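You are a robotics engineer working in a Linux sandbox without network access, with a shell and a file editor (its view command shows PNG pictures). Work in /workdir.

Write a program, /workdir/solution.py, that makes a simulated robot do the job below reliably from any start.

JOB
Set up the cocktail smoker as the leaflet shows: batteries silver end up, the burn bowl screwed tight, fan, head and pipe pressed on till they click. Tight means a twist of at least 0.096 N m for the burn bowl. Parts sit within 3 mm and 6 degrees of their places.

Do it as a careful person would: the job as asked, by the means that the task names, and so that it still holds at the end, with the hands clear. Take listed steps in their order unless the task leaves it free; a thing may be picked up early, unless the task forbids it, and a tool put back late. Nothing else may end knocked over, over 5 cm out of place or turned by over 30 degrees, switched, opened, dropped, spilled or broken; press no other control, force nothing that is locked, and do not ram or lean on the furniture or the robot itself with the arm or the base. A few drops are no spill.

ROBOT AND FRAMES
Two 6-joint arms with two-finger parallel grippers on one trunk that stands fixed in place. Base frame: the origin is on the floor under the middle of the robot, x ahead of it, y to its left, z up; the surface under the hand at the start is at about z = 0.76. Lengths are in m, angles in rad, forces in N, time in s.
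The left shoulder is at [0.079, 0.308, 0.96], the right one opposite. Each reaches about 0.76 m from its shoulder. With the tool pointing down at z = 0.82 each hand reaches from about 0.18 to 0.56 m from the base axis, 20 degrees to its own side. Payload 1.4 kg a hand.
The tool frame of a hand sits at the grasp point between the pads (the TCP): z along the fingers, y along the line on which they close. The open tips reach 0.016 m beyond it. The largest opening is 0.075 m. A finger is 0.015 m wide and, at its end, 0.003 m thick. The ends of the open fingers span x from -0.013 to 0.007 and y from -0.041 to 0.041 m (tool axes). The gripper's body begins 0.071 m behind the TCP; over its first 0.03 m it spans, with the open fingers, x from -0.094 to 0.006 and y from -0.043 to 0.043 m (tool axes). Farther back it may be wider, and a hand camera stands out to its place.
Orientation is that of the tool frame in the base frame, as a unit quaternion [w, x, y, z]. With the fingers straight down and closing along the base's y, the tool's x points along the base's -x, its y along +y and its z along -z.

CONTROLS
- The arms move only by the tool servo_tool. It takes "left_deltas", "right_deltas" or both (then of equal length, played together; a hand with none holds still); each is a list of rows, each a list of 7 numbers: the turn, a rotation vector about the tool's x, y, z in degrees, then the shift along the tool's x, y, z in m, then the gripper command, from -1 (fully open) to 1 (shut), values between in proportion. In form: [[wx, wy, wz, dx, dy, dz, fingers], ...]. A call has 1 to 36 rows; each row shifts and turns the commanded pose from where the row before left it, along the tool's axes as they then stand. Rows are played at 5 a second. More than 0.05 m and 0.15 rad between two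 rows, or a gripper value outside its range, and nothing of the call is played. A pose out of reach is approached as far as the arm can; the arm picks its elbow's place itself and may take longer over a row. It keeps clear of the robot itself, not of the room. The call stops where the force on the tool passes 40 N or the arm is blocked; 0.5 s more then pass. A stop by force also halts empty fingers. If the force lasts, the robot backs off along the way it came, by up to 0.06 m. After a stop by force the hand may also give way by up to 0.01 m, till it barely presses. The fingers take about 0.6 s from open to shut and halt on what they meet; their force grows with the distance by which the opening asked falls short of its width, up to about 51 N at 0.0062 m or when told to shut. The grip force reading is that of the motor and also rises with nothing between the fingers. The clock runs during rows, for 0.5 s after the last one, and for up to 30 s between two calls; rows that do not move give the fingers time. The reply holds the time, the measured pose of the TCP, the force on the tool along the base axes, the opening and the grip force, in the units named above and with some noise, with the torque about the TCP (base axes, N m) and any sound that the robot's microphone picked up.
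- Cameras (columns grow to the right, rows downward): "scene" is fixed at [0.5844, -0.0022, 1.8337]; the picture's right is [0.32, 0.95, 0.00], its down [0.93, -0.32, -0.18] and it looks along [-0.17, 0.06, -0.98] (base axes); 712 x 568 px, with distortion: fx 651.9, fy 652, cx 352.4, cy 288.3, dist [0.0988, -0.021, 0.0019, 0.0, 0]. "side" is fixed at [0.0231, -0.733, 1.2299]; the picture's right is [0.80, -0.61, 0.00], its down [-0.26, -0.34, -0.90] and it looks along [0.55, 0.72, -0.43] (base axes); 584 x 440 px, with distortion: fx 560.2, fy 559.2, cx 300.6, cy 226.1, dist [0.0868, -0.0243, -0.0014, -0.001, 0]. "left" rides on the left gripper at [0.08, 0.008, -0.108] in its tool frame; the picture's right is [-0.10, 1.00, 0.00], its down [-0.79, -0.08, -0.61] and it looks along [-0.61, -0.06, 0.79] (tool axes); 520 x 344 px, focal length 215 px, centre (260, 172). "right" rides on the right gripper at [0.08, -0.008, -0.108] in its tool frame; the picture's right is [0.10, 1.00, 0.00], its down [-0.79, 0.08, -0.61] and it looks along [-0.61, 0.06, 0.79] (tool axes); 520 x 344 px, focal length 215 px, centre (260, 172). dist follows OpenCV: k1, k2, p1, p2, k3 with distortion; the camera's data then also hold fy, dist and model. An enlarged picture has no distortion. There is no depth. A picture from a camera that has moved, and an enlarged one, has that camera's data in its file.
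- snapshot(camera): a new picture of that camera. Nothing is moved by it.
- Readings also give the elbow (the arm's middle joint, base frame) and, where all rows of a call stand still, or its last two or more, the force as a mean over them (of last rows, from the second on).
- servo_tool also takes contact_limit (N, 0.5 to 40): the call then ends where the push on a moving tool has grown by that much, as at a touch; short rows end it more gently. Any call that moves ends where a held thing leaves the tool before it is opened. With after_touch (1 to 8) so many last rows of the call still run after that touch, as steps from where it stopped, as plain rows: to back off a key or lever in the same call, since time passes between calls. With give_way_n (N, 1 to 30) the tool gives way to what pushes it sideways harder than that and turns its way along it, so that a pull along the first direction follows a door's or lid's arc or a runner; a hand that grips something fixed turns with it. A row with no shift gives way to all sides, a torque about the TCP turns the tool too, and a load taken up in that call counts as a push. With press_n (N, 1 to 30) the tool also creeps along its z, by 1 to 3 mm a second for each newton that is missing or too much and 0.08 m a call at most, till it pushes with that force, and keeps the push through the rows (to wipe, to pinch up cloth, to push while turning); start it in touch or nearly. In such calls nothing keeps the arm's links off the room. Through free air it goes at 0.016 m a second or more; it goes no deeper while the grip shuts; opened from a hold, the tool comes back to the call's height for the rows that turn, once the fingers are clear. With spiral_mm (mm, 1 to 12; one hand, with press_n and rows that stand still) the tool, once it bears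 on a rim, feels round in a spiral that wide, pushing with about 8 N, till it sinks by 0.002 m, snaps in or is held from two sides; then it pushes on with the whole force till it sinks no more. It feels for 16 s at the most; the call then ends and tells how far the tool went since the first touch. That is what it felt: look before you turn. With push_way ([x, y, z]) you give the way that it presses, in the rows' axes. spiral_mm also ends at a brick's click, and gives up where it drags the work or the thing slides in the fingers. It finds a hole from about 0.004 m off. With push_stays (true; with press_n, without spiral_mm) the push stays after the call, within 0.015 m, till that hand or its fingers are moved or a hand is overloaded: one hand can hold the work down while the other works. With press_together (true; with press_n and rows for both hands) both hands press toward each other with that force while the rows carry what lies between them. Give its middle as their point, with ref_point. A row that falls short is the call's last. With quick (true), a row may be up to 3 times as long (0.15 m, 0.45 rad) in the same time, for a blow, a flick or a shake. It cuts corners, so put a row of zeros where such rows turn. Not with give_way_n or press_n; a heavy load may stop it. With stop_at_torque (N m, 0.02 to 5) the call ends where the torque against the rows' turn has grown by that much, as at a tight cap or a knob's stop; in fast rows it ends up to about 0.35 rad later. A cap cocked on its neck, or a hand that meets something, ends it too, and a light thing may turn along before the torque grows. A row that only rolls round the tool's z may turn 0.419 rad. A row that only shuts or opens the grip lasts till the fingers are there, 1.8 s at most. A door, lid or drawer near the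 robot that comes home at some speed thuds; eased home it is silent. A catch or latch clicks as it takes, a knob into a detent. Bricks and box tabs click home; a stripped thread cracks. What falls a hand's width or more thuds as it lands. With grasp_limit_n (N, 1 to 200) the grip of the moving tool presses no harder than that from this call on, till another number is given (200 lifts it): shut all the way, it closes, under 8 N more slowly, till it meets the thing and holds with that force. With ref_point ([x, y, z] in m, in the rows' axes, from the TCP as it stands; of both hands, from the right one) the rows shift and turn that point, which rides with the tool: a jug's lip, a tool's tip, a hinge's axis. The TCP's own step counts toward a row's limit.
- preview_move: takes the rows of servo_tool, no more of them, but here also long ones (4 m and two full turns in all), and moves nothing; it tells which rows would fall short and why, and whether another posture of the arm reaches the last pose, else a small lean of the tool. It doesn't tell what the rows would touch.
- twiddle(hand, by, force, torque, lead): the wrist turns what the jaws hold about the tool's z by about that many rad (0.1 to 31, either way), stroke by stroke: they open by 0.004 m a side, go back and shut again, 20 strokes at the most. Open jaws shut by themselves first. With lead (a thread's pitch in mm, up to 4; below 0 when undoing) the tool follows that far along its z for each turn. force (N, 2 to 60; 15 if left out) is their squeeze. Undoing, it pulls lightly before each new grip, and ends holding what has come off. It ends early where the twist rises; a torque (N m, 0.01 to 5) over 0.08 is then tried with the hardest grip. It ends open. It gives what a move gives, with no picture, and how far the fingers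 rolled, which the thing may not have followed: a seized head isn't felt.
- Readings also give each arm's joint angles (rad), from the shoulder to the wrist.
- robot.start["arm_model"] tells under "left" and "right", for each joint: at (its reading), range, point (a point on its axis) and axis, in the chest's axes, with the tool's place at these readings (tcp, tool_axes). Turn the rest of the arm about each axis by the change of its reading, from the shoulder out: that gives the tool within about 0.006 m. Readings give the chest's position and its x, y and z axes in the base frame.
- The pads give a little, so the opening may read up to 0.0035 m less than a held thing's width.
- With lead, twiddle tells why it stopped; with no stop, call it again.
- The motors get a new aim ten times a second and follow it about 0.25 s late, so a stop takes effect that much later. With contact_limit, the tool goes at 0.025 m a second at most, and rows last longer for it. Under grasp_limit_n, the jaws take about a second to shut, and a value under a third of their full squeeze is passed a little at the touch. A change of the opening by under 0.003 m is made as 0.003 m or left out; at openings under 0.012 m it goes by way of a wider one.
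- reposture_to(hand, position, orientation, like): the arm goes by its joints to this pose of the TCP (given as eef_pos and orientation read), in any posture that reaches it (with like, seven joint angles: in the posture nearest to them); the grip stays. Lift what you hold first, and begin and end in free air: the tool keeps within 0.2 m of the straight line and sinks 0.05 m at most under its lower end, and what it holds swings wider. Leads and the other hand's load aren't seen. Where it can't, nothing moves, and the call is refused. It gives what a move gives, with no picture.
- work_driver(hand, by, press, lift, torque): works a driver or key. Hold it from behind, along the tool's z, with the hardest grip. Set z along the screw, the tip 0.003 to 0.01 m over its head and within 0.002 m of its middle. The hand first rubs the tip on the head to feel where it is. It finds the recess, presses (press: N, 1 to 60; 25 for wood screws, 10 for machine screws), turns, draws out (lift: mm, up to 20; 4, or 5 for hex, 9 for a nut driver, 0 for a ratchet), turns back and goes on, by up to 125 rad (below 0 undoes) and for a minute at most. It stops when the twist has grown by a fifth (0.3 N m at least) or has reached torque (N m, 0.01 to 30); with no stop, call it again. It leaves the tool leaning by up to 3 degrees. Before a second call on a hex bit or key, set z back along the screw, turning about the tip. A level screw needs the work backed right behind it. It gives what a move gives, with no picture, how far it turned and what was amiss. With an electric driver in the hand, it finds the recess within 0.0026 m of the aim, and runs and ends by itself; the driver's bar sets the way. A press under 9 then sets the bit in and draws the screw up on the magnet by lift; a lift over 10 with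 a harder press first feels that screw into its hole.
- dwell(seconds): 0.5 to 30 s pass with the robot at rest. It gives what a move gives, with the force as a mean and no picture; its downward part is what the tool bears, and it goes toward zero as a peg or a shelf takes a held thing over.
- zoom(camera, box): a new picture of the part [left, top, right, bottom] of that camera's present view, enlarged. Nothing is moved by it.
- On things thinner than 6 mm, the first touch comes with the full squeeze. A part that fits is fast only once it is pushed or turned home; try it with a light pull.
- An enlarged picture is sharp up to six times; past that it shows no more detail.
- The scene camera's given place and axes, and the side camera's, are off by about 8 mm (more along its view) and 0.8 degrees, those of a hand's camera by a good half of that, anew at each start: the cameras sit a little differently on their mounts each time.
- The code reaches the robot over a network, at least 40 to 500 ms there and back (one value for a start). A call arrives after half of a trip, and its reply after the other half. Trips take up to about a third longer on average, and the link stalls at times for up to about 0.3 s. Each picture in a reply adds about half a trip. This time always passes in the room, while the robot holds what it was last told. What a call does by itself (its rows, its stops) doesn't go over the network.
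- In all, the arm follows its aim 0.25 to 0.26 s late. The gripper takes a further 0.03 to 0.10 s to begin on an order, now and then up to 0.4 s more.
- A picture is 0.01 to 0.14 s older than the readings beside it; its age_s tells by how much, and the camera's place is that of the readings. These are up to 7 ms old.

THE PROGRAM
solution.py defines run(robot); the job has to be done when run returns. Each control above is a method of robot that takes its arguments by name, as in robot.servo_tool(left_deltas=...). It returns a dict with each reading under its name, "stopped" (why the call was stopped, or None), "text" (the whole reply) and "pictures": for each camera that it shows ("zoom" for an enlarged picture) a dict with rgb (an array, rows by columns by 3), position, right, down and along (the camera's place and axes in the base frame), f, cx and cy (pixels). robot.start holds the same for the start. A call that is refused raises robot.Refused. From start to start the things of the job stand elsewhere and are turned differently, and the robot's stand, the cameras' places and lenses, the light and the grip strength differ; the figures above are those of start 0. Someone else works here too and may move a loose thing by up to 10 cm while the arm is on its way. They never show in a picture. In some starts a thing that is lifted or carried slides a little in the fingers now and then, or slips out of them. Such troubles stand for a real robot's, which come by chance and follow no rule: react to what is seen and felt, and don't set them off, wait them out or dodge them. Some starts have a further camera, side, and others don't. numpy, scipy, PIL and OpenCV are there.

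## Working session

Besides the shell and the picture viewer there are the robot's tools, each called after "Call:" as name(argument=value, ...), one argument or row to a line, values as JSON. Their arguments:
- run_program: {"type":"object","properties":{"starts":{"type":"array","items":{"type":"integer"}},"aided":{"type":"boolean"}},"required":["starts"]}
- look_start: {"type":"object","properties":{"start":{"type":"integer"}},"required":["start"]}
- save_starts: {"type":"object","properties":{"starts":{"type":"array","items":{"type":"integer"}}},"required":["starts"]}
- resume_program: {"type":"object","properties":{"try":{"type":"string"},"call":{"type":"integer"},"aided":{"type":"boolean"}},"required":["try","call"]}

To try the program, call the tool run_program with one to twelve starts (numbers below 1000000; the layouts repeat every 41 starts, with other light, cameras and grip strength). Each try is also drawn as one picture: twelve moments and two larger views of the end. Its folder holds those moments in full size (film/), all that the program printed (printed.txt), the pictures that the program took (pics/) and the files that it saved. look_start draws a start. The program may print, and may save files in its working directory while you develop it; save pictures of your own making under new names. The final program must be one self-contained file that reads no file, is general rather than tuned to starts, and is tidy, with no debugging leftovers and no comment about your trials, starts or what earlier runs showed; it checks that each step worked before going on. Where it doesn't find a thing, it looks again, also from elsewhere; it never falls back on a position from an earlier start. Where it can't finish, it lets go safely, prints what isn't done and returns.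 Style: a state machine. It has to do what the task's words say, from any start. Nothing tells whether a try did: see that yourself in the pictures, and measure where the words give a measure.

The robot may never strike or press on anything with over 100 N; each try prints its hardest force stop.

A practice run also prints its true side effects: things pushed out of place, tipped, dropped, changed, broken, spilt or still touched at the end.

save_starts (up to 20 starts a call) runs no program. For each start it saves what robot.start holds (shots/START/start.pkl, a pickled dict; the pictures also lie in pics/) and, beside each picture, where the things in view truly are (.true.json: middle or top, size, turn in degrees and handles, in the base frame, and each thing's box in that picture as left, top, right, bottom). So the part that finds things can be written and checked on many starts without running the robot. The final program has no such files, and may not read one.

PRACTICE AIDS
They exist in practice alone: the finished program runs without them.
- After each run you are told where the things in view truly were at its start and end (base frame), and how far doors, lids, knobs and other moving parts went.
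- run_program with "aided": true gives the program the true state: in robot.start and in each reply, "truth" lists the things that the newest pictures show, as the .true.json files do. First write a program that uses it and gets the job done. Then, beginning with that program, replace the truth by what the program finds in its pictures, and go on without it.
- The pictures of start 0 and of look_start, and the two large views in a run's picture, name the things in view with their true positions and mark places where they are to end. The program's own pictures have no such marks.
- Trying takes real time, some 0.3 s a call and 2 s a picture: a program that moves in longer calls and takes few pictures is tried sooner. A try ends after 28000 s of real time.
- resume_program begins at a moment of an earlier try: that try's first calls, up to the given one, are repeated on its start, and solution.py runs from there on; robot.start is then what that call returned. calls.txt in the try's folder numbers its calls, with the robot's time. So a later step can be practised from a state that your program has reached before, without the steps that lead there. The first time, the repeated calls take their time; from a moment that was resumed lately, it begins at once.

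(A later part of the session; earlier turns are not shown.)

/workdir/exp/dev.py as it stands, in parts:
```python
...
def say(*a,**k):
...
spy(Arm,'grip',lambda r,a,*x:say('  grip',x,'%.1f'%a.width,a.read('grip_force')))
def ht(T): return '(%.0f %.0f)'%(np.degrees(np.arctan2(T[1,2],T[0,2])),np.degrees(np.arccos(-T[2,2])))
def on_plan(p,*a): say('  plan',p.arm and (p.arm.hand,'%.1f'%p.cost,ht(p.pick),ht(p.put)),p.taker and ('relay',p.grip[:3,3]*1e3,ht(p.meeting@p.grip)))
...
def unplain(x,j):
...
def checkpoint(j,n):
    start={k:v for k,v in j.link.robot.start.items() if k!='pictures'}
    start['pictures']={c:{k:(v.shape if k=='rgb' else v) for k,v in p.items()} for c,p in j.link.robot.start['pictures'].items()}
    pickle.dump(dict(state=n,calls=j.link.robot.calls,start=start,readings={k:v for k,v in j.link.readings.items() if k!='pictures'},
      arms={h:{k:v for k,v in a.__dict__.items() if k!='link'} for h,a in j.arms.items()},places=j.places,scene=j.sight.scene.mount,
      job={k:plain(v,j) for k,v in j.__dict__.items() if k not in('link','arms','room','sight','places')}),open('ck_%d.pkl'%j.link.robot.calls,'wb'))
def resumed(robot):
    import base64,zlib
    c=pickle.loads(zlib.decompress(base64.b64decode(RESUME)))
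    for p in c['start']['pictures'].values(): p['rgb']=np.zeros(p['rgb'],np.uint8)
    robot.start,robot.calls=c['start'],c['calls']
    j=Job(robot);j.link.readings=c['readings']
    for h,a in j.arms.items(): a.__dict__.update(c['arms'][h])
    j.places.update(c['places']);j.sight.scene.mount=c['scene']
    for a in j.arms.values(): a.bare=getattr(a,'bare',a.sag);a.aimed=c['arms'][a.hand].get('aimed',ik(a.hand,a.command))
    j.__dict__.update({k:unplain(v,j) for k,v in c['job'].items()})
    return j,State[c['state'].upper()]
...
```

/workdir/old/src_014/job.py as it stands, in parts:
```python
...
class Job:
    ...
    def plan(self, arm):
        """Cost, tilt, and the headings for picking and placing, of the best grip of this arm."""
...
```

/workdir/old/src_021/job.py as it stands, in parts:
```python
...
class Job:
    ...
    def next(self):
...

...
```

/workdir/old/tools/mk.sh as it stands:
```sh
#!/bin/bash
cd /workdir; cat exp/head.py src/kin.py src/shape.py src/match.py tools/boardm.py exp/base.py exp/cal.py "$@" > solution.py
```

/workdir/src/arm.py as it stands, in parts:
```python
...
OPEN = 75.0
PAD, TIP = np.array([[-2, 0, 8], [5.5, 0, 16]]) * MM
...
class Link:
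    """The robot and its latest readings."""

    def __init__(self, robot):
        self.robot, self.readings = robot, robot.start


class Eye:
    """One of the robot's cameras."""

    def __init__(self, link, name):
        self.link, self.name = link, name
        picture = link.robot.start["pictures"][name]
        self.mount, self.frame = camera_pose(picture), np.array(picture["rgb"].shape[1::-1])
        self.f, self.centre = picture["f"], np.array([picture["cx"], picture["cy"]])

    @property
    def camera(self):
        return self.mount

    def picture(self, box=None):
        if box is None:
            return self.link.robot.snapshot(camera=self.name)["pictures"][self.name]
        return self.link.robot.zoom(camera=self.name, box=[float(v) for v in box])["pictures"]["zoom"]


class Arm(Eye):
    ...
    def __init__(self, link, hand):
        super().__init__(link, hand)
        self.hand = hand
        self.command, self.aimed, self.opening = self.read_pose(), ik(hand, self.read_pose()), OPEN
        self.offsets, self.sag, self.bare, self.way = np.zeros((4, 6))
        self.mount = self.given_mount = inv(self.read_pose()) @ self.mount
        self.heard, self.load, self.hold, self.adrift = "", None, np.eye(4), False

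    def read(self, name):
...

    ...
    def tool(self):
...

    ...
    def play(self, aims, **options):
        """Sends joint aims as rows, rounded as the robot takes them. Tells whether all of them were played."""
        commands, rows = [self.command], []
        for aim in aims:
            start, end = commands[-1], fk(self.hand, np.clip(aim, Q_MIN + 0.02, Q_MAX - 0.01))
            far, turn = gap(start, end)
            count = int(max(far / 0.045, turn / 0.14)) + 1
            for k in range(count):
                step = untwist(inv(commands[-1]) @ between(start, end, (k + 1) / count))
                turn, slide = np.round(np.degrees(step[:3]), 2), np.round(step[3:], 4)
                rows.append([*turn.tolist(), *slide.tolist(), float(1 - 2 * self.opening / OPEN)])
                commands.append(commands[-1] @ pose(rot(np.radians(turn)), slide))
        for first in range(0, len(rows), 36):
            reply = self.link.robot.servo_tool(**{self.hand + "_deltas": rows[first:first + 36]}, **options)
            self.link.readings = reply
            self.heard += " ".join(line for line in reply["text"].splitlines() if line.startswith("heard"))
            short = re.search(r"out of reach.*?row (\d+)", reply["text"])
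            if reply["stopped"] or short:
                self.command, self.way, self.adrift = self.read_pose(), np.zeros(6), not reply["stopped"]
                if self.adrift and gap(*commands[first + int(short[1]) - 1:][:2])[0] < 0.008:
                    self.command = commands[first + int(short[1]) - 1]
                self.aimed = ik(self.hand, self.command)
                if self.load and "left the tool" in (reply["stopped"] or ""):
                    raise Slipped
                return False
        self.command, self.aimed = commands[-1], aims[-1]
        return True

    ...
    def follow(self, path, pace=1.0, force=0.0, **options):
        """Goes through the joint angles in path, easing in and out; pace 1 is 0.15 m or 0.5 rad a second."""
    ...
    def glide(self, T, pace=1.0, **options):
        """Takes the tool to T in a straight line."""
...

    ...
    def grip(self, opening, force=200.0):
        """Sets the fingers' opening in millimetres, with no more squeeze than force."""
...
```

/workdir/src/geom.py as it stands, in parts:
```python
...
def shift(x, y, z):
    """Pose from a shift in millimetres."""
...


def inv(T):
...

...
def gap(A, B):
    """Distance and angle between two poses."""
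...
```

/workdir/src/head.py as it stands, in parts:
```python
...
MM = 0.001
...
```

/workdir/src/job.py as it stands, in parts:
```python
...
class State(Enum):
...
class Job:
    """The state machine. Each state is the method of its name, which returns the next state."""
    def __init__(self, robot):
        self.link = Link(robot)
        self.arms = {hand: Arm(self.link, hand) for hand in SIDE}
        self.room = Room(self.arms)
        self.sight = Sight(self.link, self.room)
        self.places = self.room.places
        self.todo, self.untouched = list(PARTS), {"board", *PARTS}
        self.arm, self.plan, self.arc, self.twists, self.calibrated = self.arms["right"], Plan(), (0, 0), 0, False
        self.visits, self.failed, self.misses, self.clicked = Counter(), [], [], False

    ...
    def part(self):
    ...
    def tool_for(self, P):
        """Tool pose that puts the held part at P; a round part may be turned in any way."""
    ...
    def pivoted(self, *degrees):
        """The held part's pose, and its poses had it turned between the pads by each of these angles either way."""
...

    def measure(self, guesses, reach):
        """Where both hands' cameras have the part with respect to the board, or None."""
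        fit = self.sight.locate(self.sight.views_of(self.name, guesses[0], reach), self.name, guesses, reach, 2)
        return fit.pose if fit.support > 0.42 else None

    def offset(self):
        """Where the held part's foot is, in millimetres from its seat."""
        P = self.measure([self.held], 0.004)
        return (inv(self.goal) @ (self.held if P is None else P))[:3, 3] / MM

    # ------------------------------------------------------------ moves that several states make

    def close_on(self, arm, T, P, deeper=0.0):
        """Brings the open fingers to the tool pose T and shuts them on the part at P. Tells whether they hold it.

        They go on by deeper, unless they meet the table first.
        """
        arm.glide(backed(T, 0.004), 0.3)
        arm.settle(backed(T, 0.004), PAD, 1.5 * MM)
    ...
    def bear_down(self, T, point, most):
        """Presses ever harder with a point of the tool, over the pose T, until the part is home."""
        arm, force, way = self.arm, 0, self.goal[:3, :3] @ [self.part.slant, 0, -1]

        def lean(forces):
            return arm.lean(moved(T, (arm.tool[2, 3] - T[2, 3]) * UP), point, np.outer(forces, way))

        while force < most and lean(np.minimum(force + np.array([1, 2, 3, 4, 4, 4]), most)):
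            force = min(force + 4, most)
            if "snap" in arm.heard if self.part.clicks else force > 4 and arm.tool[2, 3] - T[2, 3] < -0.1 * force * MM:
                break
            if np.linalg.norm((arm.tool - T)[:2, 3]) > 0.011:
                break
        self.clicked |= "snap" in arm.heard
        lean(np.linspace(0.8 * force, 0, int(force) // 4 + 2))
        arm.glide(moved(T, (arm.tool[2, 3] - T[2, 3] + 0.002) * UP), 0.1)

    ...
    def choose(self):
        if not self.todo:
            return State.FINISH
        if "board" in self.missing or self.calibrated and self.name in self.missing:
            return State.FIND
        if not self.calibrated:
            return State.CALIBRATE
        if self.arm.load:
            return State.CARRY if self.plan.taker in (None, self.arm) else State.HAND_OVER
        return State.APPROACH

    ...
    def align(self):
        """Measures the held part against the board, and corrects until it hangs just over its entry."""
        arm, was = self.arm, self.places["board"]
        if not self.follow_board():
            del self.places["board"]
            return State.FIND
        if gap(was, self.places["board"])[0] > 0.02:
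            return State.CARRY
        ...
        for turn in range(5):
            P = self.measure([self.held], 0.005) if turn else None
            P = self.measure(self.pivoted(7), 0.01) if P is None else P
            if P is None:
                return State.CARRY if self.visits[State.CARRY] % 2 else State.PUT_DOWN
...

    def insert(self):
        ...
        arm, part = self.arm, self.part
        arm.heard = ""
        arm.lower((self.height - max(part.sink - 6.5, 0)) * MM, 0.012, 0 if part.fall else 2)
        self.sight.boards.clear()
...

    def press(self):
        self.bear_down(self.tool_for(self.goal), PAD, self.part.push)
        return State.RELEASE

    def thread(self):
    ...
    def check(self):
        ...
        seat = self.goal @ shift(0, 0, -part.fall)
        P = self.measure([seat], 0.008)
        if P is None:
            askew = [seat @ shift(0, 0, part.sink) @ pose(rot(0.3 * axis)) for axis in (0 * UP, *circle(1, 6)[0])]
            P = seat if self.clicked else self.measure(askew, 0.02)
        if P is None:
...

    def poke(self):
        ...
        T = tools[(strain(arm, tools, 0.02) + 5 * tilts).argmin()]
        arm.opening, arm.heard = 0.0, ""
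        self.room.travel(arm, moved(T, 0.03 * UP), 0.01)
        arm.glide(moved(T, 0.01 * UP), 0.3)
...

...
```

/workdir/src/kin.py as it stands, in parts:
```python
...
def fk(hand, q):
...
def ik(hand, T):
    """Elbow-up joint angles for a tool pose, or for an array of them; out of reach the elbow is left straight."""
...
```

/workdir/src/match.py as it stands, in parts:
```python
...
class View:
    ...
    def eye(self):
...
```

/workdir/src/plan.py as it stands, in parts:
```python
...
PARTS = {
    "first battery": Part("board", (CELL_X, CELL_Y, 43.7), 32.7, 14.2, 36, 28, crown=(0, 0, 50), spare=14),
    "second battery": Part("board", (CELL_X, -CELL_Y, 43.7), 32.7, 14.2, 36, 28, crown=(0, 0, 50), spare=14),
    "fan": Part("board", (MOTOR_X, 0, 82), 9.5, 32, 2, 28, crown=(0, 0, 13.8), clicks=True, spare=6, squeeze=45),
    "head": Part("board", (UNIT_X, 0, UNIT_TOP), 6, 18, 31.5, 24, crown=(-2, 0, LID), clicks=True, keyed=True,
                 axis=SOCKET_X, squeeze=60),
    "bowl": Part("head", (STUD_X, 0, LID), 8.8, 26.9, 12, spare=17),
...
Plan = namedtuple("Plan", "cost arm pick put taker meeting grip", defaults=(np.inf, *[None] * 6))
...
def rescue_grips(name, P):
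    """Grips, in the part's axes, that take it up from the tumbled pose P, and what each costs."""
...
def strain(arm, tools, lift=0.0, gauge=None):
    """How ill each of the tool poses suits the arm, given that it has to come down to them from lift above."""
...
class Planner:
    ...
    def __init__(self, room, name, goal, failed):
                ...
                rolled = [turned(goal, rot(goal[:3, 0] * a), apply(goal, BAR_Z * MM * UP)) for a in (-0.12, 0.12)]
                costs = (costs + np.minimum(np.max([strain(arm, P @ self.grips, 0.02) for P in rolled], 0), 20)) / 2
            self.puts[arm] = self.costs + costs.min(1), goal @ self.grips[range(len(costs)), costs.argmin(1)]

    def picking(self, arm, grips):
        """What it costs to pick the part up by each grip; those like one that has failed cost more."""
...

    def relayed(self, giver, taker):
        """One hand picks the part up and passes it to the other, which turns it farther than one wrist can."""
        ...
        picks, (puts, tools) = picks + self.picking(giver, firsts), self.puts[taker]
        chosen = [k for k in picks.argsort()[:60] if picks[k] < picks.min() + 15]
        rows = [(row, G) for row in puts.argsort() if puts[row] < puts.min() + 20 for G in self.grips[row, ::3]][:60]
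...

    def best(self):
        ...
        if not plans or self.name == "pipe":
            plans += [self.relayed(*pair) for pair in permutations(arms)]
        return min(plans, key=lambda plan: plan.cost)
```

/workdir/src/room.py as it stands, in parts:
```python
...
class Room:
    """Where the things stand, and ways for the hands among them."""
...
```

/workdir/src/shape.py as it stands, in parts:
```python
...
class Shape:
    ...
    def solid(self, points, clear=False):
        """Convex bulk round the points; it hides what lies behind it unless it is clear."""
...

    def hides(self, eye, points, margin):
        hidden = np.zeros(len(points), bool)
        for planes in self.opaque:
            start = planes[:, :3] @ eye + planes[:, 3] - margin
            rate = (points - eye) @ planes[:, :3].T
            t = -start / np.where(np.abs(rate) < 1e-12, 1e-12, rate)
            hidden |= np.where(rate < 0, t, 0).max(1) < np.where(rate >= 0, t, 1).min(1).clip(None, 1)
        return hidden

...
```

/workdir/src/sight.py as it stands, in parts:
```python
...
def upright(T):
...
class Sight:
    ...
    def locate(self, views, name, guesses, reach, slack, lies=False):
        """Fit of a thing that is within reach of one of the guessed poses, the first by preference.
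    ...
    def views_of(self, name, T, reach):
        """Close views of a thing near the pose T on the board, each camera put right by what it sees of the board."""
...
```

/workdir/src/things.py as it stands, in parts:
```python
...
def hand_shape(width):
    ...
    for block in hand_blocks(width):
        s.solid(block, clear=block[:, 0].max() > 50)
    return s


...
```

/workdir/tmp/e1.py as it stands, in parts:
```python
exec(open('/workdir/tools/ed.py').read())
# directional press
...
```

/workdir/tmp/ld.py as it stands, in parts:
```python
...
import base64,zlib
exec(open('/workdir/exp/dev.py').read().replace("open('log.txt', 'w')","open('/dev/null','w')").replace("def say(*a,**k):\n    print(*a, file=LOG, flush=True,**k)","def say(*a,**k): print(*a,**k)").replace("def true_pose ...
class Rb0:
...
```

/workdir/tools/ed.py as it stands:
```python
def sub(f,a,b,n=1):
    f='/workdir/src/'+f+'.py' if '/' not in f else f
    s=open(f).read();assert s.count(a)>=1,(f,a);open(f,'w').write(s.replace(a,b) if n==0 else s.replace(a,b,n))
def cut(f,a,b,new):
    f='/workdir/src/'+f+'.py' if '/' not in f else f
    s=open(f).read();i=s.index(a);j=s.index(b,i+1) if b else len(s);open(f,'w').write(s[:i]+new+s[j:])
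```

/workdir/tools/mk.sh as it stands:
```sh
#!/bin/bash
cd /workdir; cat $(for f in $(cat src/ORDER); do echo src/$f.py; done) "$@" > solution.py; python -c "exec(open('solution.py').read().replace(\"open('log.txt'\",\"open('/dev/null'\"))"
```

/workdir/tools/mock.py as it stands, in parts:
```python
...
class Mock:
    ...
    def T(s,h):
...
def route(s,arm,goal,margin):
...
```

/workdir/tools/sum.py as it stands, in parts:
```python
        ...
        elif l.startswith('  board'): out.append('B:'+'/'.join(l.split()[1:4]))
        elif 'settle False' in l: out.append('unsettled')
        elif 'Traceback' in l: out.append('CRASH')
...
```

```bash
cd /workdir && python tools/sum.py 023_start4 025_start5 025_start4 022_start3 | cut -c1-700
```

```text
# 023_start4
  'first battery' t0 FIND@0 calibrate a@63 (right 5.3 (23 35) (40 35))  0.81 0.78 g c align x2 0.79/2(-0.7 0.3 42.2) i p r check 0.69/2(0.0 -0.5 -0.3)
  'second battery' t139 a@108 (right 5.4 (23 30) (20 30))  0.81 0.78 g c align x4 0.81/2(-0.6 1.0 42.8) i p r check 0.75/2(0.2 0.5 -0.3)
  'fan' t208 a@167 (right 4.3 (42 30) (20 30))  0.88 0.84 g c align x3 0.66/2(0.3 0.1 17.1) i p !['heard: snap'] r check 0.85/2(-0.1 -0.2 -1.2)
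  'head' t279 a@222 (right 5.0 (23 35) (20 35))  0.80 0.87 g c align x2 0.68/2(-0.0 -0.4 13.3) i p !['heard: snap'] r check 0.74/2(0.2 0.2 -1.1)
  'bowl' t336 a@266 (right 2.9 (9 30) (30 30))  0.88 0.85 g c align x3 0.71/2(0.5 0.4 14.9) i thread 0.77/2(0.3 0.5 2.3) ssssssssss T T T r check 0.71/2(0.1 -0.3 -1.0)
  'pellet' t561 a@373 (right 4.6 (3 35) (30 35))  0.93 0.88 g c align x2 0.86/2(-0.4 -0.3 19.8) i p r check 0.93/2(-0.1 0.3 -0.9)
  'glass' t612 a@415 (left 2.0 (-1 15) (-20 15))  0.90 0.91 g c align x4 0.69/2(0.0 0.7 13.9) i r check 0.73/2(-0.3 -0.5 -0.4)
  'ice' t678 a@471 (left 2.6 (9 20) (-20 20))  0.89 0.87 g c align x5 0.87/2(-0.6 -1.2 5.6) i 0.89/2(0.1 0.7 4.4) align x3 0.87/2(-0.2 -0.2 6.6) i 0.89/2(0.2 1.0 3.8) align x3 0.85/2(0.1 -0.4 6.9) i r check 0.71/2(0.8 -0.6 -39.0)
  'dome' t798 a@596 (left 2.9 (-1 30) (-20 30))  0.79 0.73 g c align x2 0.67/2(0.4 0.3 15.5) i r check 0.72/2(0.1 -1.4 -0.4)
  'pipe' t846 a@635 (right 11.7 (34 25) (1 40)) (relay ([27.   -3.21 81.83]) (12 49)) 0.83 0.86 g hand_over !["left hand out of reach, approached as far as the arm can:  0.00 PUT_DOWN@652 !['left hand out of reach, approached as far as the arm can:  !["right hand out of reach, approached as far as the arm can: !['heard: thud'] a@658 (right 9.4 (100 20) (1 40)) (relay ([27.   -3.21 81.83]) (-70 67)) 0.34 LOST@660 FIND@660 !['right hand out of reach, approached as far as the arm can: !['left hand out of reach, approached as far as the arm can:  a@671 (right 8.9 (75 20) (1 40)) (relay ([27.   -3.21 81.83]) (-70 67)) !['right hand out of reach, approached as far as the arm can: 0.15 LOST@673 FIN
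# 025_start5
  'first battery' t0 FIND@0 calibrate
  'head' t64 a@63 (right 4.0 (13 25) (25 25))  0.84 0.88 g c LOST@75 FIND@76 a@87 (right 4.1 (25 25) (15 25))  0.83 0.85 g c align x4 0.65/2(-0.2 0.0 12.4) i 0.63/2(0.2 0.4 3.8) p !['heard: snap'] r check 0.74/2(0.1 -0.1 -0.5)
  'dome' t168 a@156 (left 2.9 (1 30) (-25 30))  0.86 0.73 g c align unsettled x4 0.72/2(0.2 -0.1 14.7) i r check 0.73/2(0.7 -1.2 -0.3)
  'pipe' t228 a@214 (right 13.5 (35 48) (-5 50)) (relay ([27.   -3.83 81.21]) (-105 26)) 0.52 0.50 g hand_over 0.95 0.84 c align MOVED[4.2 -1.3 3.5|2.3 1.0 -1.2] x3 0.69/2(-0.6 0.1 19.6) i p !['heard: snap'] r check 0.73/2(-0.5 -0.3 -4.5)
   t335 FINISH@284 B:
# 025_start4
  'first battery' t0 FIND@0 calibrate
  'head' t76 a@63 (right 5.0 (23 35) (20 35))  0.83 0.87 g c align x3 0.68/2(-0.1 -0.5 13.6) i p !['heard: snap'] r check 0.76/2(0.1 0.0 -0.4)
  'dome' t144 a@116 (left 2.9 (-1 30) (-20 30))  0.78 0.76 g c align x4 0.74/2(-0.4 -0.9 13.8) i r check 0.75/2(-0.8 -0.6 -0.4)
  'pipe' t209 a@171 (right 11.7 (34 25) (0 40)) (relay ([27.   -3.21 81.83]) (12 49)) 0.81 0.85 g hand_over 0.73 0.75 c align x4 0.69/2(-0.9 0.1 21.7) i p !['heard: snap'] r check 0.72/2(-0.4 0.9 -4.6)
   t335 FINISH@249 B:
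# 022_start3
  'first battery' t0 FIND@0 calibrate a@63 (right 4.6 (14 30) (39 30))  0.71 0.74 g c align x5 0.79/2(-0.3 -0.3 40.0) i p r check 0.72/2(0.1 0.5 0.1)
  'second battery' t162 a@131 (right 4.8 (14 25) (19 25))  0.79 0.78 g c align x4 0.81/2(-0.3 -0.1 38.8) i p r check 0.72/2(0.3 -0.1 -0.2)
  'fan' t233 a@190 (right 3.8 (22 25) (19 25))  0.83 0.80 g c align x4 0.69/2(-0.4 -0.6 15.1) i p !['heard: snap'] r check 0.76/2(-0.3 -0.2 -1.1)
  'head' t311 a@253 (right 4.6 (21 30) (19 30))  0.85 0.88 g c align x5 0.59/2(0.2 0.0 14.9) i 0.61/2(-0.1 0.3 4.2) p !['heard: snap'] r check 0.68/2(-0.1 0.3 -1.4)
  'bowl' t402 a@331 (right 2.4 (-6 25) (29 25))  0.76 0.78 g c align x3 0.70/2(-0.1 0.5 15.1) i thread 0.76/2(-0.1 -0.1 2.3) sssssssss T T T r check 0.76/2(0.1 -0.1 -0.7)
  'pellet' t624 a@434 (right 4.2 (14 30) (29 30))  0.83 0.85 g unsettled c align x3 0.89/2(0.2 0.5 21.2) i p r check 0.90/2(0.5 -0.4 -0.6)
  'glass' t689 a@486 (left 2.3 (4 20) (-21 20))  0.85 0.86 g c align x3 0.73/2(-0.7 -0.0 14.0) i r check 0.73/2(-0.7 1.2 -0.0)
  'ice' t748 a@534 (left 3.1 (4 25) (-21 25))  0.89 0.93 g c align x4 0.75/2(-0.0 -0.9 5.8) i r check 0.71/2(-0.9 -1.5 -39.5)
  'dome' t814 a@590 (left 3.3 (4 35) (-21 35))  0.76 0.76 g c align B:left/0.11/0.60 MOVED[-1.5 6.0 -0.8|-12.4 -2.5 -4.3] MOVED[1.7 -3.2 1.2|2.8 6.4 0.8] B:left/0.012/0.58 x5 0.64/2(-0.6 0.3 13.2) i r check 0.66/2(-0.4 -1.9 -0.3)
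  'pipe' t895 a@659 (right 9.9 (-4 52) (-1 40)) (relay ([27.   -3.21 81.83]) (-35 67)) 0.74 0.75 g hand_over 0.72 0.71 c align MOVED[4.3 -3.7 3.2|4.3 3.3 2.8] MOVED[2.7 -0.5 0.3|-5.2 -2.0 -1.0] x2 0.67/2(-5.1 -2.0 17.5) PUT_DOWN@703 a@709 (right 13.6 (30 30) (-1 40)) (relay ([27.   -3.21 81.83]) (-20 30)) 0.47 0.43 LOST@714 FIND@714 a@724 (right 16.2 (31 30) (-1 40)) (relay ([27.   -3.21 81.83]) (-20 30)) 0.62 0.57 g hand_over 0.60 0.61 c align x2 0.72/2(0.4 -0.3 17.6) i p !['heard: snap'] r check 0.69/2(0.5 -0.3 -7.5)
   t1134 FINISH@783 B:
```

```bash
cd /workdir && cat > tmp/e2.py <<'E'
exec(open('/workdir/tools/ed.py').read())
sub('plan','''keyed=True,
                 squeeze=60, play=4),''','''keyed=True,
                 squeeze=60),''')
# sounds belong to the link
sub('arm','''    """The robot and its latest readings."""

    def __init__(self, robot):
        self.robot, self.readings = robot, robot.start
''','''    """The robot, its latest readings and what it has heard."""

    def __init__(self, robot):
        self.robot, self.readings, self.heard = robot, robot.start, ""
''')
sub('arm','self.heard, self.load, self.hold, self.adrift = "", None, np.eye(4), False','self.load, self.hold, self.adrift = None, np.eye(4), False')
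sub('arm','self.heard += ','self.link.heard += ')
sub('job','self.visits, self.failed, self.misses, self.clicked = Counter(), [], [], False','self.visits, self.failed, self.misses = Counter(), [], []')
sub('job','self.visits, self.failed, self.misses, self.clicked = Counter(), [], [], False','self.visits, self.failed, self.misses, self.link.heard = Counter(), [], [], ""')
sub('job','''    @property
    def missing(self):''','''    @property
    def clicked(self):
        return self.link.heard.rfind("snap") > self.link.heard.rfind("pop")

    @property
    def missing(self):''')
sub('job','''            if "snap" in arm.heard if self.part.clicks else force > 4 and arm.tool[2, 3] - T[2, 3] < -0.1 * force * MM:
                break
            if np.linalg.norm((arm.tool - T)[:2, 3]) > 0.011:
                break
        self.clicked |= "snap" in arm.heard
''','''            x, y, z = (arm.tool - T)[:3, 3] / MM
            home = self.clicked and "pop" not in self.link.heard if self.part.clicks else force > 4 and z < -0.1 * force
            if home or np.hypot(x, y) > 12:
                break
''')
sub('job','''        arm.heard = ""
''','')
sub('job','''        arm.opening, arm.heard = 0.0, ""
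''','''        arm.opening = 0.0
''')
sub('job','''        self.bear_down(self.tool_for(self.goal), PAD, self.part.push)
        return State.RELEASE
''','''        """Presses the held part home. The pipe, which fingertips would slide off, is set anew if it hasn't clicked."""
        self.bear_down(self.tool_for(self.goal), PAD, self.part.push)
        if self.name == "pipe" and not self.clicked and self.visits[State.PRESS] < 3:
            self.arm.glide(self.tool_for(self.goal @ shift(0, 0, self.part.sink + 12)), 0.12)
            return State.ALIGN
        return State.RELEASE
''')
# wider guesses
cut('job','    def measure(','    # ------------------------------------------------------------ moves','''    def measure(self, *searches):
        """Where both hands' cameras have the part with respect to the board, or None.

        Each search is a list of guesses and a reach; they are made in turn until one fits well.
        """
        P, least = None, 0.42
        for guesses, reach in searches:
            fit = self.sight.locate(self.sight.views_of(self.name, guesses[0], reach), self.name, guesses, reach, 2)
            if fit.support > least:
                P, least = fit.pose, fit.support + 0.06
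            if fit.support > 0.57:
                break
        return P

    def offset(self):
        """Where the held part's foot is, in millimetres from its seat."""
        P = self.measure(([self.held], 0.004))
        return (inv(self.goal) @ (self.held if P is None else P))[:3, 3] / MM

''')
sub('job','''            P = self.measure([self.held], 0.005) if turn else None
            P = self.measure(self.pivoted(7), 0.01) if P is None else P
''','''            P = self.measure(*[([self.held], 0.005), (self.pivoted(7), 0.01), (self.pivoted(16, 28), 0.02)][turn == 0:])
''')
sub('job','P = self.measure([seat], 0.008)','P = self.measure(([seat], 0.008))')
sub('job','self.measure(askew, 0.02)','self.measure((askew, 0.02))')
# camera housing hides things, but not from itself
sub('things','s.solid(block, clear=block[:, 0].max() > 50)','s.solid(block)')
sub('shape','''            start = planes[:, :3] @ eye + planes[:, 3] - margin
''','''            start = planes[:, :3] @ eye + planes[:, 3] - margin
            if start.max() < 0.015:
                continue
''')
sub('shape','''    def hides(self, eye, points, margin):
''','''    def hides(self, eye, points, margin):
        """Which of the points lie behind a solid, other than one that houses the eye."""
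''')
# pipe is put by its long leg's end only; fallback plan
sub('plan','''                costs = (costs + np.minimum(np.max([strain(arm, P @ self.grips, 0.02) for P in rolled], 0), 20)) / 2
''','''                costs = (costs + np.minimum(np.max([strain(arm, P @ self.grips, 0.02) for P in rolled], 0), 20)) / 2
                costs[self.grips[..., 0, 3] < 0.02] = np.inf
''')
cut('plan','    def relayed(','        chosen = ','''    def lifts(self, arm):
        """The grips by which this arm might pick the part up without having to put it in place, and their costs."""
        grips, costs = (self.grips[:, 0], self.costs / 8) if upright(self.place) else rescue_grips(self.name, self.place)
        return grips, costs + self.picking(arm, grips)

    def shifted(self, arm):
        """The part is only picked up, to be put down where it can be gripped better."""
        grips, costs = self.lifts(arm)
        return Plan(costs.min() + 40, arm, self.place @ grips[costs.argmin()])

    def relayed(self, giver, taker):
        """One hand picks the part up and passes it to the other, which turns it farther than one wrist can."""
        (firsts, picks), (puts, tools) = self.lifts(giver), self.puts[taker]
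''')
sub('plan','''            plans += [self.relayed(*pair) for pair in permutations(arms)]''','''            plans += [self.relayed(*pair) for pair in permutations(arms)] + [self.shifted(arm) for arm in arms]''')
sub('job','''        if self.arm.load:
            return State.CARRY if''','''        if self.arm.load and self.plan.put is None:
            return State.PUT_DOWN
        if self.arm.load:
            return State.CARRY if''')
sub('/workdir/exp/dev.py',"j.__dict__.update({k:unplain(v,j) for k,v in c['job'].items()})","j.__dict__.update({k:unplain(v,j) for k,v in c['job'].items() if k!='clicked'});j.link.heard=c.get('heard','')")
sub('/workdir/exp/dev.py',"pickle.dump(dict(state=n,","pickle.dump(dict(state=n,heard=j.link.heard,")
sub('/workdir/exp/dev.py',"def ht(T): return","def ht(T): return '-' if T is None else")
E
python tmp/e2.py; cat > exp/drop.py <<'E'

DROP=list(PARTS);DROPPED=set();RNG=np.random.default_rng()
_travel=Room.travel
def travel(room,arm,T,margin=0.03):
    if arm.load and arm.load in DROP and arm.load not in DROPPED:
        DROPPED.add(arm.load);path=room.route(arm,ik(arm.hand,T),margin);far=RNG.uniform(.015,.06);t0=arm.tool
        k=next((i for i,q in enumerate(path) if gap(fk(arm.hand,q),t0)[0]>far),len(path)-1)
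        arm.follow(path[:k+1],0.8);n,arm.load=arm.load,None
        say('  DROP',n,(arm.tool@arm.hold)[:3,3]*1e3);arm.grip(PARTS[n].width+6);arm.grip(0);arm.load=n
        raise Slipped
    _travel(room,arm,T,margin)
Room.travel=travel
_give=Job.give_up
def give_up(j):
    _give(j);n=j.todo.pop(0);j.places[n]=j.places[PARTS[n].base]@shift(*PARTS[n].seat)
    if j.arm.load: j.arm.load=None;j.arm.grip(OPEN)
    j.visits,j.failed,j.misses,j.link.heard=Counter(),[],[],''
    return State.CHOOSE
Job.give_up=give_up
_lost=Job.lost
Job.lost=lambda j:(_lost(j),State.GIVE_UP)[j.visits[State.LOST]>3]
E
sed -i "s/elif 'settle False' in l/elif 'DROP' in l: out.append('DROP')\n        elif 'settle False' in l/" tools/sum.py
cat tools/mock.py; grep -n "heard\|clicked" src/*.py tools/mock.py tmp/ld.py
```

```text
# kinematic mock for exercising the state logic: python tools/mock.py START [drop:name noclick ...]
import sys
ARGS=sys.argv[2:];K=int(sys.argv[1]);__name__='x'
exec(open('/workdir/tmp/t6.py').read())
TRUE=dict(mkjob(K).places);rng=np.random.default_rng(K)
class Mock:
    class Refused(Exception): pass
    def __init__(s):
        s.start=pickle.load(open(f'/workdir/shots/{K}/start.pkl','rb'));s.r={k:v for k,v in s.start.items() if k!='pictures'};s.held={};s.cmd={};s.turn=0;s.drops=[a[5:] for a in ARGS if a.startswith('drop:')];s.pics=0
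    def T(s,h):
        w,x,y,z=s.r[h+'_orientation'];return pose(Rotation.from_quat([x,y,z,w]).as_matrix(),s.r[h+'_eef_pos'])
    def servo_tool(s,left_deltas=None,right_deltas=None,**o):
        h='left' if left_deltas else 'right';rows=left_deltas or right_deltas;arm=J.arms[h]
        T=s.cmd.get(h,s.T(h))
        for r in rows:
            assert np.linalg.norm(r[3:6])<=.05 and np.linalg.norm(np.radians(r[:3]))<=.15
            T=T@pose(rot(np.radians(r[:3])),r[3:6])
        s.cmd[h]=T
        s.r=dict(s.r,stopped=None,text='');s.r['t']+=.2*len(rows)+.8
        if STATE in('press','poke') and len(rows)==6:
            if 'noclick' not in ARGS or STATE=='poke': s.r['text']='heard: snap' if J.part.clicks else ''
            return s.r
        T=fk(h,ik(h,T)-arm.way*FRICTION-arm.sag)
        x,y,z,w=Rotation.from_matrix(T[:3,:3]).as_quat();s.r[h+'_orientation']=[w,x,y,z];s.r[h+'_eef_pos']=T[:3,3]
        ask=(1-rows[-1][6])/2*75
        if h in s.held:
            n,G=s.held[h];TRUE[n]=T@G
            if ask>0:
                del s.held[h]
                if n=='bowl' and STATE in('screw','tighten','release'): TRUE[n]=J.goal
                if n=='ice' and STATE=='release': TRUE[n]=TRUE[n]@shift(0,0,-38)
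            elif STATE=='carry' and n.split()[0] in s.drops:
                s.drops.remove(n.split()[0]);del s.held[h];rests=TUMBLED.get(n,[UPRIGHT])
                while 1:
                    P=pose(rz(rng.uniform(0,7)),[rng.uniform(.38,.58),rng.uniform(.15,.4)*SIDE[h],TABLE])@rests[rng.integers(len(rests))]
                    if J.room.clearance(apply(P,SHAPES[n].points),[(SHAPES[m],B) for m,B in J.places.items()])>.005: break
                TRUE[n]=P;s.r['stopped']='the held thing left the tool';print('   dropped',P[:3,3],P[:3,2])
        elif ask==0 and J.todo and STATE!='poke' and STATE in('grasp','hand_over','screw','tighten'): s.held[h]=J.name,inv(T)@TRUE[J.name]
        s.r[h+'_grip_width']=(PARTS[s.held[h][0]].width-1 if h in s.held else ask)*MM
        if 'stop_at_torque' in o:
            s.turn+=1
            if s.turn>8: s.r['stopped']='the torque grew'
        if s.r['stopped']: del s.cmd[h]
        return s.r
def ov(s,eye,n): R.pics+=n*n
Sight.overview=ov
Sight.look=lambda s,*a:setattr(R,'pics',R.pics+1)
Sight.survey=lambda s,view,layouts,sh:{n:TRUE[n] for n in layouts[0]}
Sight.calibrate=lambda s,arm:True
Sight.board_for=lambda s,arm:TRUE['board']
Sight.views_of=lambda s,*a:setattr(R,'pics',R.pics+6)
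Sight.locate=lambda s,views,name,g,reach,slack,lies=0:Fit(TRUE[name],None,float(gap(TRUE[name],g[0])[0]<reach+.02 and not('blind:'+name.split()[0] in ARGS and STATE=='align') and not('miss' in ARGS and STATE=='hand_over' and not J.visits[State.PUT_DOWN])),0,0)
_aim=Arm.aim
Arm.aim=lambda s,q,*a:_aim(s,q)
STATE=''
def wrap_state(n):
    f=getattr(Job,n)
    def g(j):
        global STATE
        STATE=n;r=f(j)
        if n=='approach': p=j.plan;print('\n%s t=%.0f'%(j.name,R.r['t']),p.arm and (p.arm.hand,'%.1f'%p.cost,ht(p.pick),ht(p.put)),p.taker and (ht(p.meeting@inv(j.places[j.name])@p.pick),ht(p.meeting@p.grip)),end=': ')
        if n=='carry': print(j.other.tool[:3,3],ht(j.other.tool),'%.0f'%(1e3*j.room.clearance(apply(j.other.tool,hand_skin(75)),[(hand_shape(75),j.arm.tool)])),end=' ')
        if n=='put_down': print(TRUE[j.name][:3,3],ht(j.arm.tool),end=' ')
        if n!='choose': print(n,end=' ',flush=True)
        return r
    setattr(Job,n,g)
for st in State:
    if hasattr(Job,st.name.lower()): wrap_state(st.name.lower())
_route=Room.route
def route(s,arm,goal,margin):
    path=_route(s,arm,goal,margin);pts=hand_skin(round(arm.opening if not arm.load else arm.width))
    if arm.load: pts=np.vstack([pts,apply(arm.hold,SHAPES[arm.load].points)])
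    b=list(s.bodies(arm).values());c=[s.clearance(apply(fk(arm.hand,q),pts),b) for q in path]
    if max(fk(arm.hand,q)[2,3] for q in path)>1.16: print('[high %.2f]'%max(fk(arm.hand,q)[2,3] for q in path),end=' ')
    if min(c)<.008: print('[tight %s %.0f at %d/%d %s]'%(arm.hand,min(c)*1e3,np.argmin(c),len(c),min(s.bodies(arm).items(),key=lambda kv:s.clearance(apply(fk(arm.hand,path[np.argmin(c)]),pts),[kv[1]]))[0]),[a.tool[:3,3] for a in s.arms.values()],end=' ')
    return path
Room.route=route
R=Mock();J=Job(R)
for a in ARGS:
    if a.startswith('from:'):
        J.places.update(TRUE);J.calibrated=True
        while J.name!=a[5:]: TRUE[J.name]=J.places[J.name]=J.goal@shift(0,0,-J.part.fall);J.untouched.discard(J.todo.pop(0))
t0=time.time();J.run();print(R.r['t'],R.pics,'cpu',time.time()-t0)
src/arm.py:20:    """The robot, its latest readings and what it has heard."""
src/arm.py:23:        self.robot, self.readings, self.heard = robot, robot.start, ""
src/arm.py:111:            self.link.heard += " ".join(line for line in reply["text"].splitlines() if line.startswith("heard"))
src/job.py:94:    def clicked(self):
src/job.py:95:        return self.link.heard.rfind("snap") > self.link.heard.rfind("pop")
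src/job.py:216:            home = self.clicked and "pop" not in self.link.heard if self.part.clicks else force > 4 and z < -0.1 * force
src/job.py:407:        """Presses the held part home. The pipe, which fingertips would slide off, is set anew if it hasn't clicked."""
src/job.py:409:        if self.name == "pipe" and not self.clicked and self.visits[State.PRESS] < 3:
src/job.py:470:            P = seat if self.clicked else self.measure((askew, 0.02))
src/job.py:478:        elif not self.clicked and (askew or z > (part.sink + 0.5 if part.crown else part.play)):
src/job.py:481:        elif part.crown and (z > part.play or part.clicks and not self.clicked and self.visits[State.POKE] < 3):
src/job.py:484:        self.visits, self.failed, self.misses, self.link.heard = Counter(), [], [], ""
tools/mock.py:21:            if 'noclick' not in ARGS or STATE=='poke': s.r['text']='heard: snap' if J.part.clicks else ''
```

```bash
cd /workdir && nproc && (for a in "3 from:pipe" "6 from:pipe drop:pipe" "9 from:pipe noclick" "10 drop:first drop:fan drop:bowl drop:pellet"; do timeout 500 python tools/mock.py $a > tmp/m_${a%% *}.txt 2>&1 & done; wait; tail -n 30 tmp/m_3.txt tmp/m_6.txt tmp/m_9.txt tmp/m_10.txt | cut -c1-300)
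```

```text
2
==> tmp/m_3.txt <==
[tight right 3 at 36/39 fixtures] [array([0.27, 0.01, 0.99]), array([ 0.3 , -0.25,  0.99])] 
pipe t=6 ('right', '10.1', '(-8 52)', '(-5 50)') ('(101 52)', '(-60 50)'): approach grasp hand_over [ 0.29 -0.16  1.  ] (32 45) 43 carry align insert press release check The smoker is set up.
finish 87.2 22 cpu 15.890915155410767

==> tmp/m_6.txt <==

pipe t=6 ('right', '9.4', '(-17 33)', '(-2 50)') ('(92 33)', '(-60 50)'): approach grasp hand_over    dropped [0.43 0.27 0.76] [ 0.59 -0.81  0.  ]
lost find Traceback (most recent call last):
  File "/workdir/tools/mock.py", line 83, in <module>
    t0=time.time();J.run();print(R.r['t'],R.pics,'cpu',time.time()-t0)
                   ~~~~~^^
  File "job.py", line 56, in run
  File "/workdir/tools/mock.py", line 60, in g
    STATE=n;r=f(j)
              ~^^^
  File "job.py", line 294, in approach
  File "job.py", line 156, in sighted
AttributeError: 'NoneType' object has no attribute 'matte'

==> tmp/m_9.txt <==

pipe t=6 ('right', '8.4', '(-11 42)', '(1 40)') ('(73 32)', '(-35 67)'): approach grasp hand_over [ 0.34 -0.14  1.  ] (53 45) 51 carry align insert press align insert press align insert press release check poke check The smoker is set up.
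finish 184.2 52 cpu 16.14992356300354

==> tmp/m_10.txt <==
Traceback (most recent call last):
  File "/workdir/tools/mock.py", line 83, in <module>
    t0=time.time();J.run();print(R.r['t'],R.pics,'cpu',time.time()-t0)
                   ~~~~~^^
  File "job.py", line 56, in run
  File "/workdir/tools/mock.py", line 60, in g
    STATE=n;r=f(j)
              ~^^^
  File "job.py", line 259, in find
  File "/workdir/tools/mock.py", line 48, in <lambda>
    Sight.survey=lambda s,view,layouts,sh:{n:TRUE[n] for n in layouts[0]}
                                             ~~~~^^^
KeyError: 'mould'
```

```bash
cd /workdir && sed -i "s/^Sight.look=.*/class NoView: matte=lambda s:s\nSight.look=lambda s,*a:setattr(R,'pics',R.pics+1) or NoView()/; s/^TRUE=dict(mkjob(K).places);/TRUE=dict(mkjob(K).places);TRUE.setdefault('mould',TRUE['ice']@shift(0,0,-3));/" tools/mock.py && tools/mk.sh exp/dev.py exp/drop.py
```

```text
(no output)
```

Call:
run_program(
  starts=[9],
)

```text
start 9: the program ran to its end; ended at 1691 s after 1077 calls; force stops 0; side effects: none; picture: runs/029_start9/film.png
truly, at the start (base frame, m): battery middle [0.57, -0.206, 0.799], turned -110.0 degrees; battery middle [0.553, -0.255, 0.799], turned -110.0 degrees; oak pellet middle [0.535, -0.304, 0.789], turned -110.0 degrees; rocks glass middle [0.469, 0.262, 0.792], turned -103.0 degrees; ice ball middle [0.472, 0.405, 0.783], turned -60.0 degrees; smoke dome middle [0.624, 0.361, 0.825], turned -103.0 degrees; fan wheel middle [0.493, -0.117, 0.767], turned -100.0 degrees; smoker head middle [0.43, -0.214, 0.782], turned -114.0 degrees; burn bowl middle [0.45, -0.308, 0.773], turned -104.0 degrees; smoke pipe middle [0.698, -0.267, 0.815], turned 102.0 degrees; parts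 holder middle [0.553, -0.255, 0.774], turned -110.0 degrees; smoker board middle [0.536, 0.07, 0.806], turned -89.0 degrees; parts holder middle [0.698, -0.267, 0.791], turned -78.0 degrees
truly, at the end (base frame, m): battery middle [0.548, 0.007, 0.829], turned -165.0 degrees; battery middle [0.528, 0.007, 0.829], turned -100.0 degrees; oak pellet middle [0.539, -0.032, 0.891], turned 122.0 degrees; rocks glass middle [0.411, 0.214, 0.787], turned -51.0 degrees; ice ball middle [0.537, 0.131, 0.8], turned -161.0 degrees; smoke dome middle [0.535, 0.132, 0.845], turned -123.0 degrees; fan wheel middle [0.539, -0.025, 0.849], turned 5.0 degrees; smoker head middle [0.539, -0.013, 0.857], turned -89.0 degrees; burn bowl middle [0.539, -0.031, 0.877], turned 115.0 degrees; smoke pipe middle [0.847, -0.262, 0.765], turned 92.0 degrees; saucer middle [0.235, -0.785, 0.93], turned -179.0 degrees; ice mould middle [0.471, 0.406, 0.765], turned -60.0 degrees
The smoker is set up.
```

```bash
cd /workdir; python tools/sum.py 029_start9 | cut -c1-1800
```

```text
# 029_start9
  'first battery' t0 FIND@0 calibrate a@63 (right 5.3 (-1 35) (40 35))  0.83 0.87 g c DROP LOST@77 FIND@78 a@89 (right 11.3 (2 25) (-50 35)) (relay ([ 6.23 -0.   52.83]) (-49 63)) 0.87 0.91 g hand_over 0.86 0.79 c align x4 0.85/2(0.3 0.2 39.1) i p r check 0.78/2(0.5 0.0 -0.4)
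  'second battery' t244 a@162 (right 5.2 (-1 30) (20 30))  0.83 0.84 g c DROP LOST@176 FIND@177 a@188 (right 5.2 (0 30) (20 30))  0.86 0.88 g c align x2 0.84/2(-0.2 -0.5 42.3) i p r check 0.79/2(0.1 0.2 -0.5)
  'fan' t357 a@233 (right 4.2 (27 30) (60 30))  0.91 0.84 g c DROP !['heard: thud'] LOST@248 FIND@249 a@260 (right 4.3 (8 30) (60 30))  0.88 0.81 g c align x4 0.69/2(0.2 -0.9 15.7) i p !['heard: snap'] r check 0.82/2(-0.4 0.1 -0.9)
  'head' t501 a@324 (right 4.9 (15 35) (40 35))  0.90 0.89 g c DROP LOST@337 FIND@338 a@349 (right 4.9 (14 35) (30 35))  0.89 0.91 g c align unsettled x5 0.64/2(-0.7 -0.1 23.8) i 0.64/2(0.3 0.1 4.7) p r check 0.41/2(0.0 2.8 1.6) 0.49/2(3.2 -0.0 4.5) a@434 (left 5.4 (-36 34) (-21 40))  0.79 0.73 g c align x3 0.61/2(0.2 -0.6 13.5) i p !['heard: snap'] r check 0.57/2(0.1 0.2 -0.2)
  'bowl' t739 a@491 (right 2.9 (-11 30) (30 30))  0.89 0.87 g c DROP LOST@505 FIND@506 a@517 (right 2.9 (-10 30) (30 30))  0.92 0.86 g c align x3 0.74/2(0.2 0.9 17.3) i thread 0.79/2(-0.1 -0.1 3.4) s RECENTRE@565 sssssssss T T T r check 0.75/2(0.3 0.3 -0.4)
  'pellet' t1032 a@631 (right 4.2 (-1 30) (29 30))  0.93 0.87 g c DROP LOST@644 FIND@645 a@656 (right 13.1 (-37 15) (-31 40)) (relay ([ 0.    6.67 34.43]) (-46 48)) 0.97 0.95 g hand_over 0.92 0.95 c align B:left/0.012/0.43 B:left/0.11/0.35 MOVED[1.5 1.0 1.0|1.5 6.8 -6.8] B:left/0.012/0.49 B:left/0.11/0.30 B:left/0.012/0.41 B:left/0.11/0.31 x3 0.84/1(0.7 -0.5 20.6) i p r check B:left/0.012/0.37 B:left/0.11/0.30 0.73/1(-0.2 0.5 3.2) POKE@734 check B:left/0.012/0.00 B:left/0.11/0.28 0.97/1(-0.7 1.0 -0.9)
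  'glass' t1214 a@757 (left 2.2 (-1 20) (-21 20))  0.87 0.89 g c DROP LOST@771 FIND@772 GIVE_UP@863
  'ice' t1318 a@863 (left 2.6 (9 20) (-21 20))  0.88 0.91 g c DROP LOST@877 FIND@878 a@889 (left 3.2 (80 20) (-21 20))  0.97 0.97 g c align x2 0.89/2(-0.1 0.1 6.6) i r check 0.78/2(1.0 1.2 -48.7)
  'dome' t1426 a@931 (left 3.3 (-1 35) (-20 35))  0.88 0.83 g c DROP LOST@945 FIND@946 a@957 (left 2.9 (-0 30) (-20 30))  0.88 0.19 LOST@961 FIND@961 a@971 (left 2.9 (-0 30) (-20 30))  0.88 0.82 g c align x3 0.74/2(0.5 0.6 12.9) i r check 0.73/2(-0.8 -0.0 -0.5)
  'pipe' t1552 a@1020 (right 8.5 (-12 42) (0 40)) (relay ([27.   -3.21 81.83]) (-35 67)) 0.78 0.85 g hand_over DROP !['heard: thud'] LOST@1035 FIND@1036 a@1046   LOST@1046 FIND@1046 a@1055   LOST@1055 FIND@1055 a@1074 (right 42.5 (4 45) (-59 36)) (relay ([24.9  -0.97 80.66]) (10 60)) 0.45 LOST@1076 GIVE_UP@1076
   t1684 FINISH@1076 B:
```

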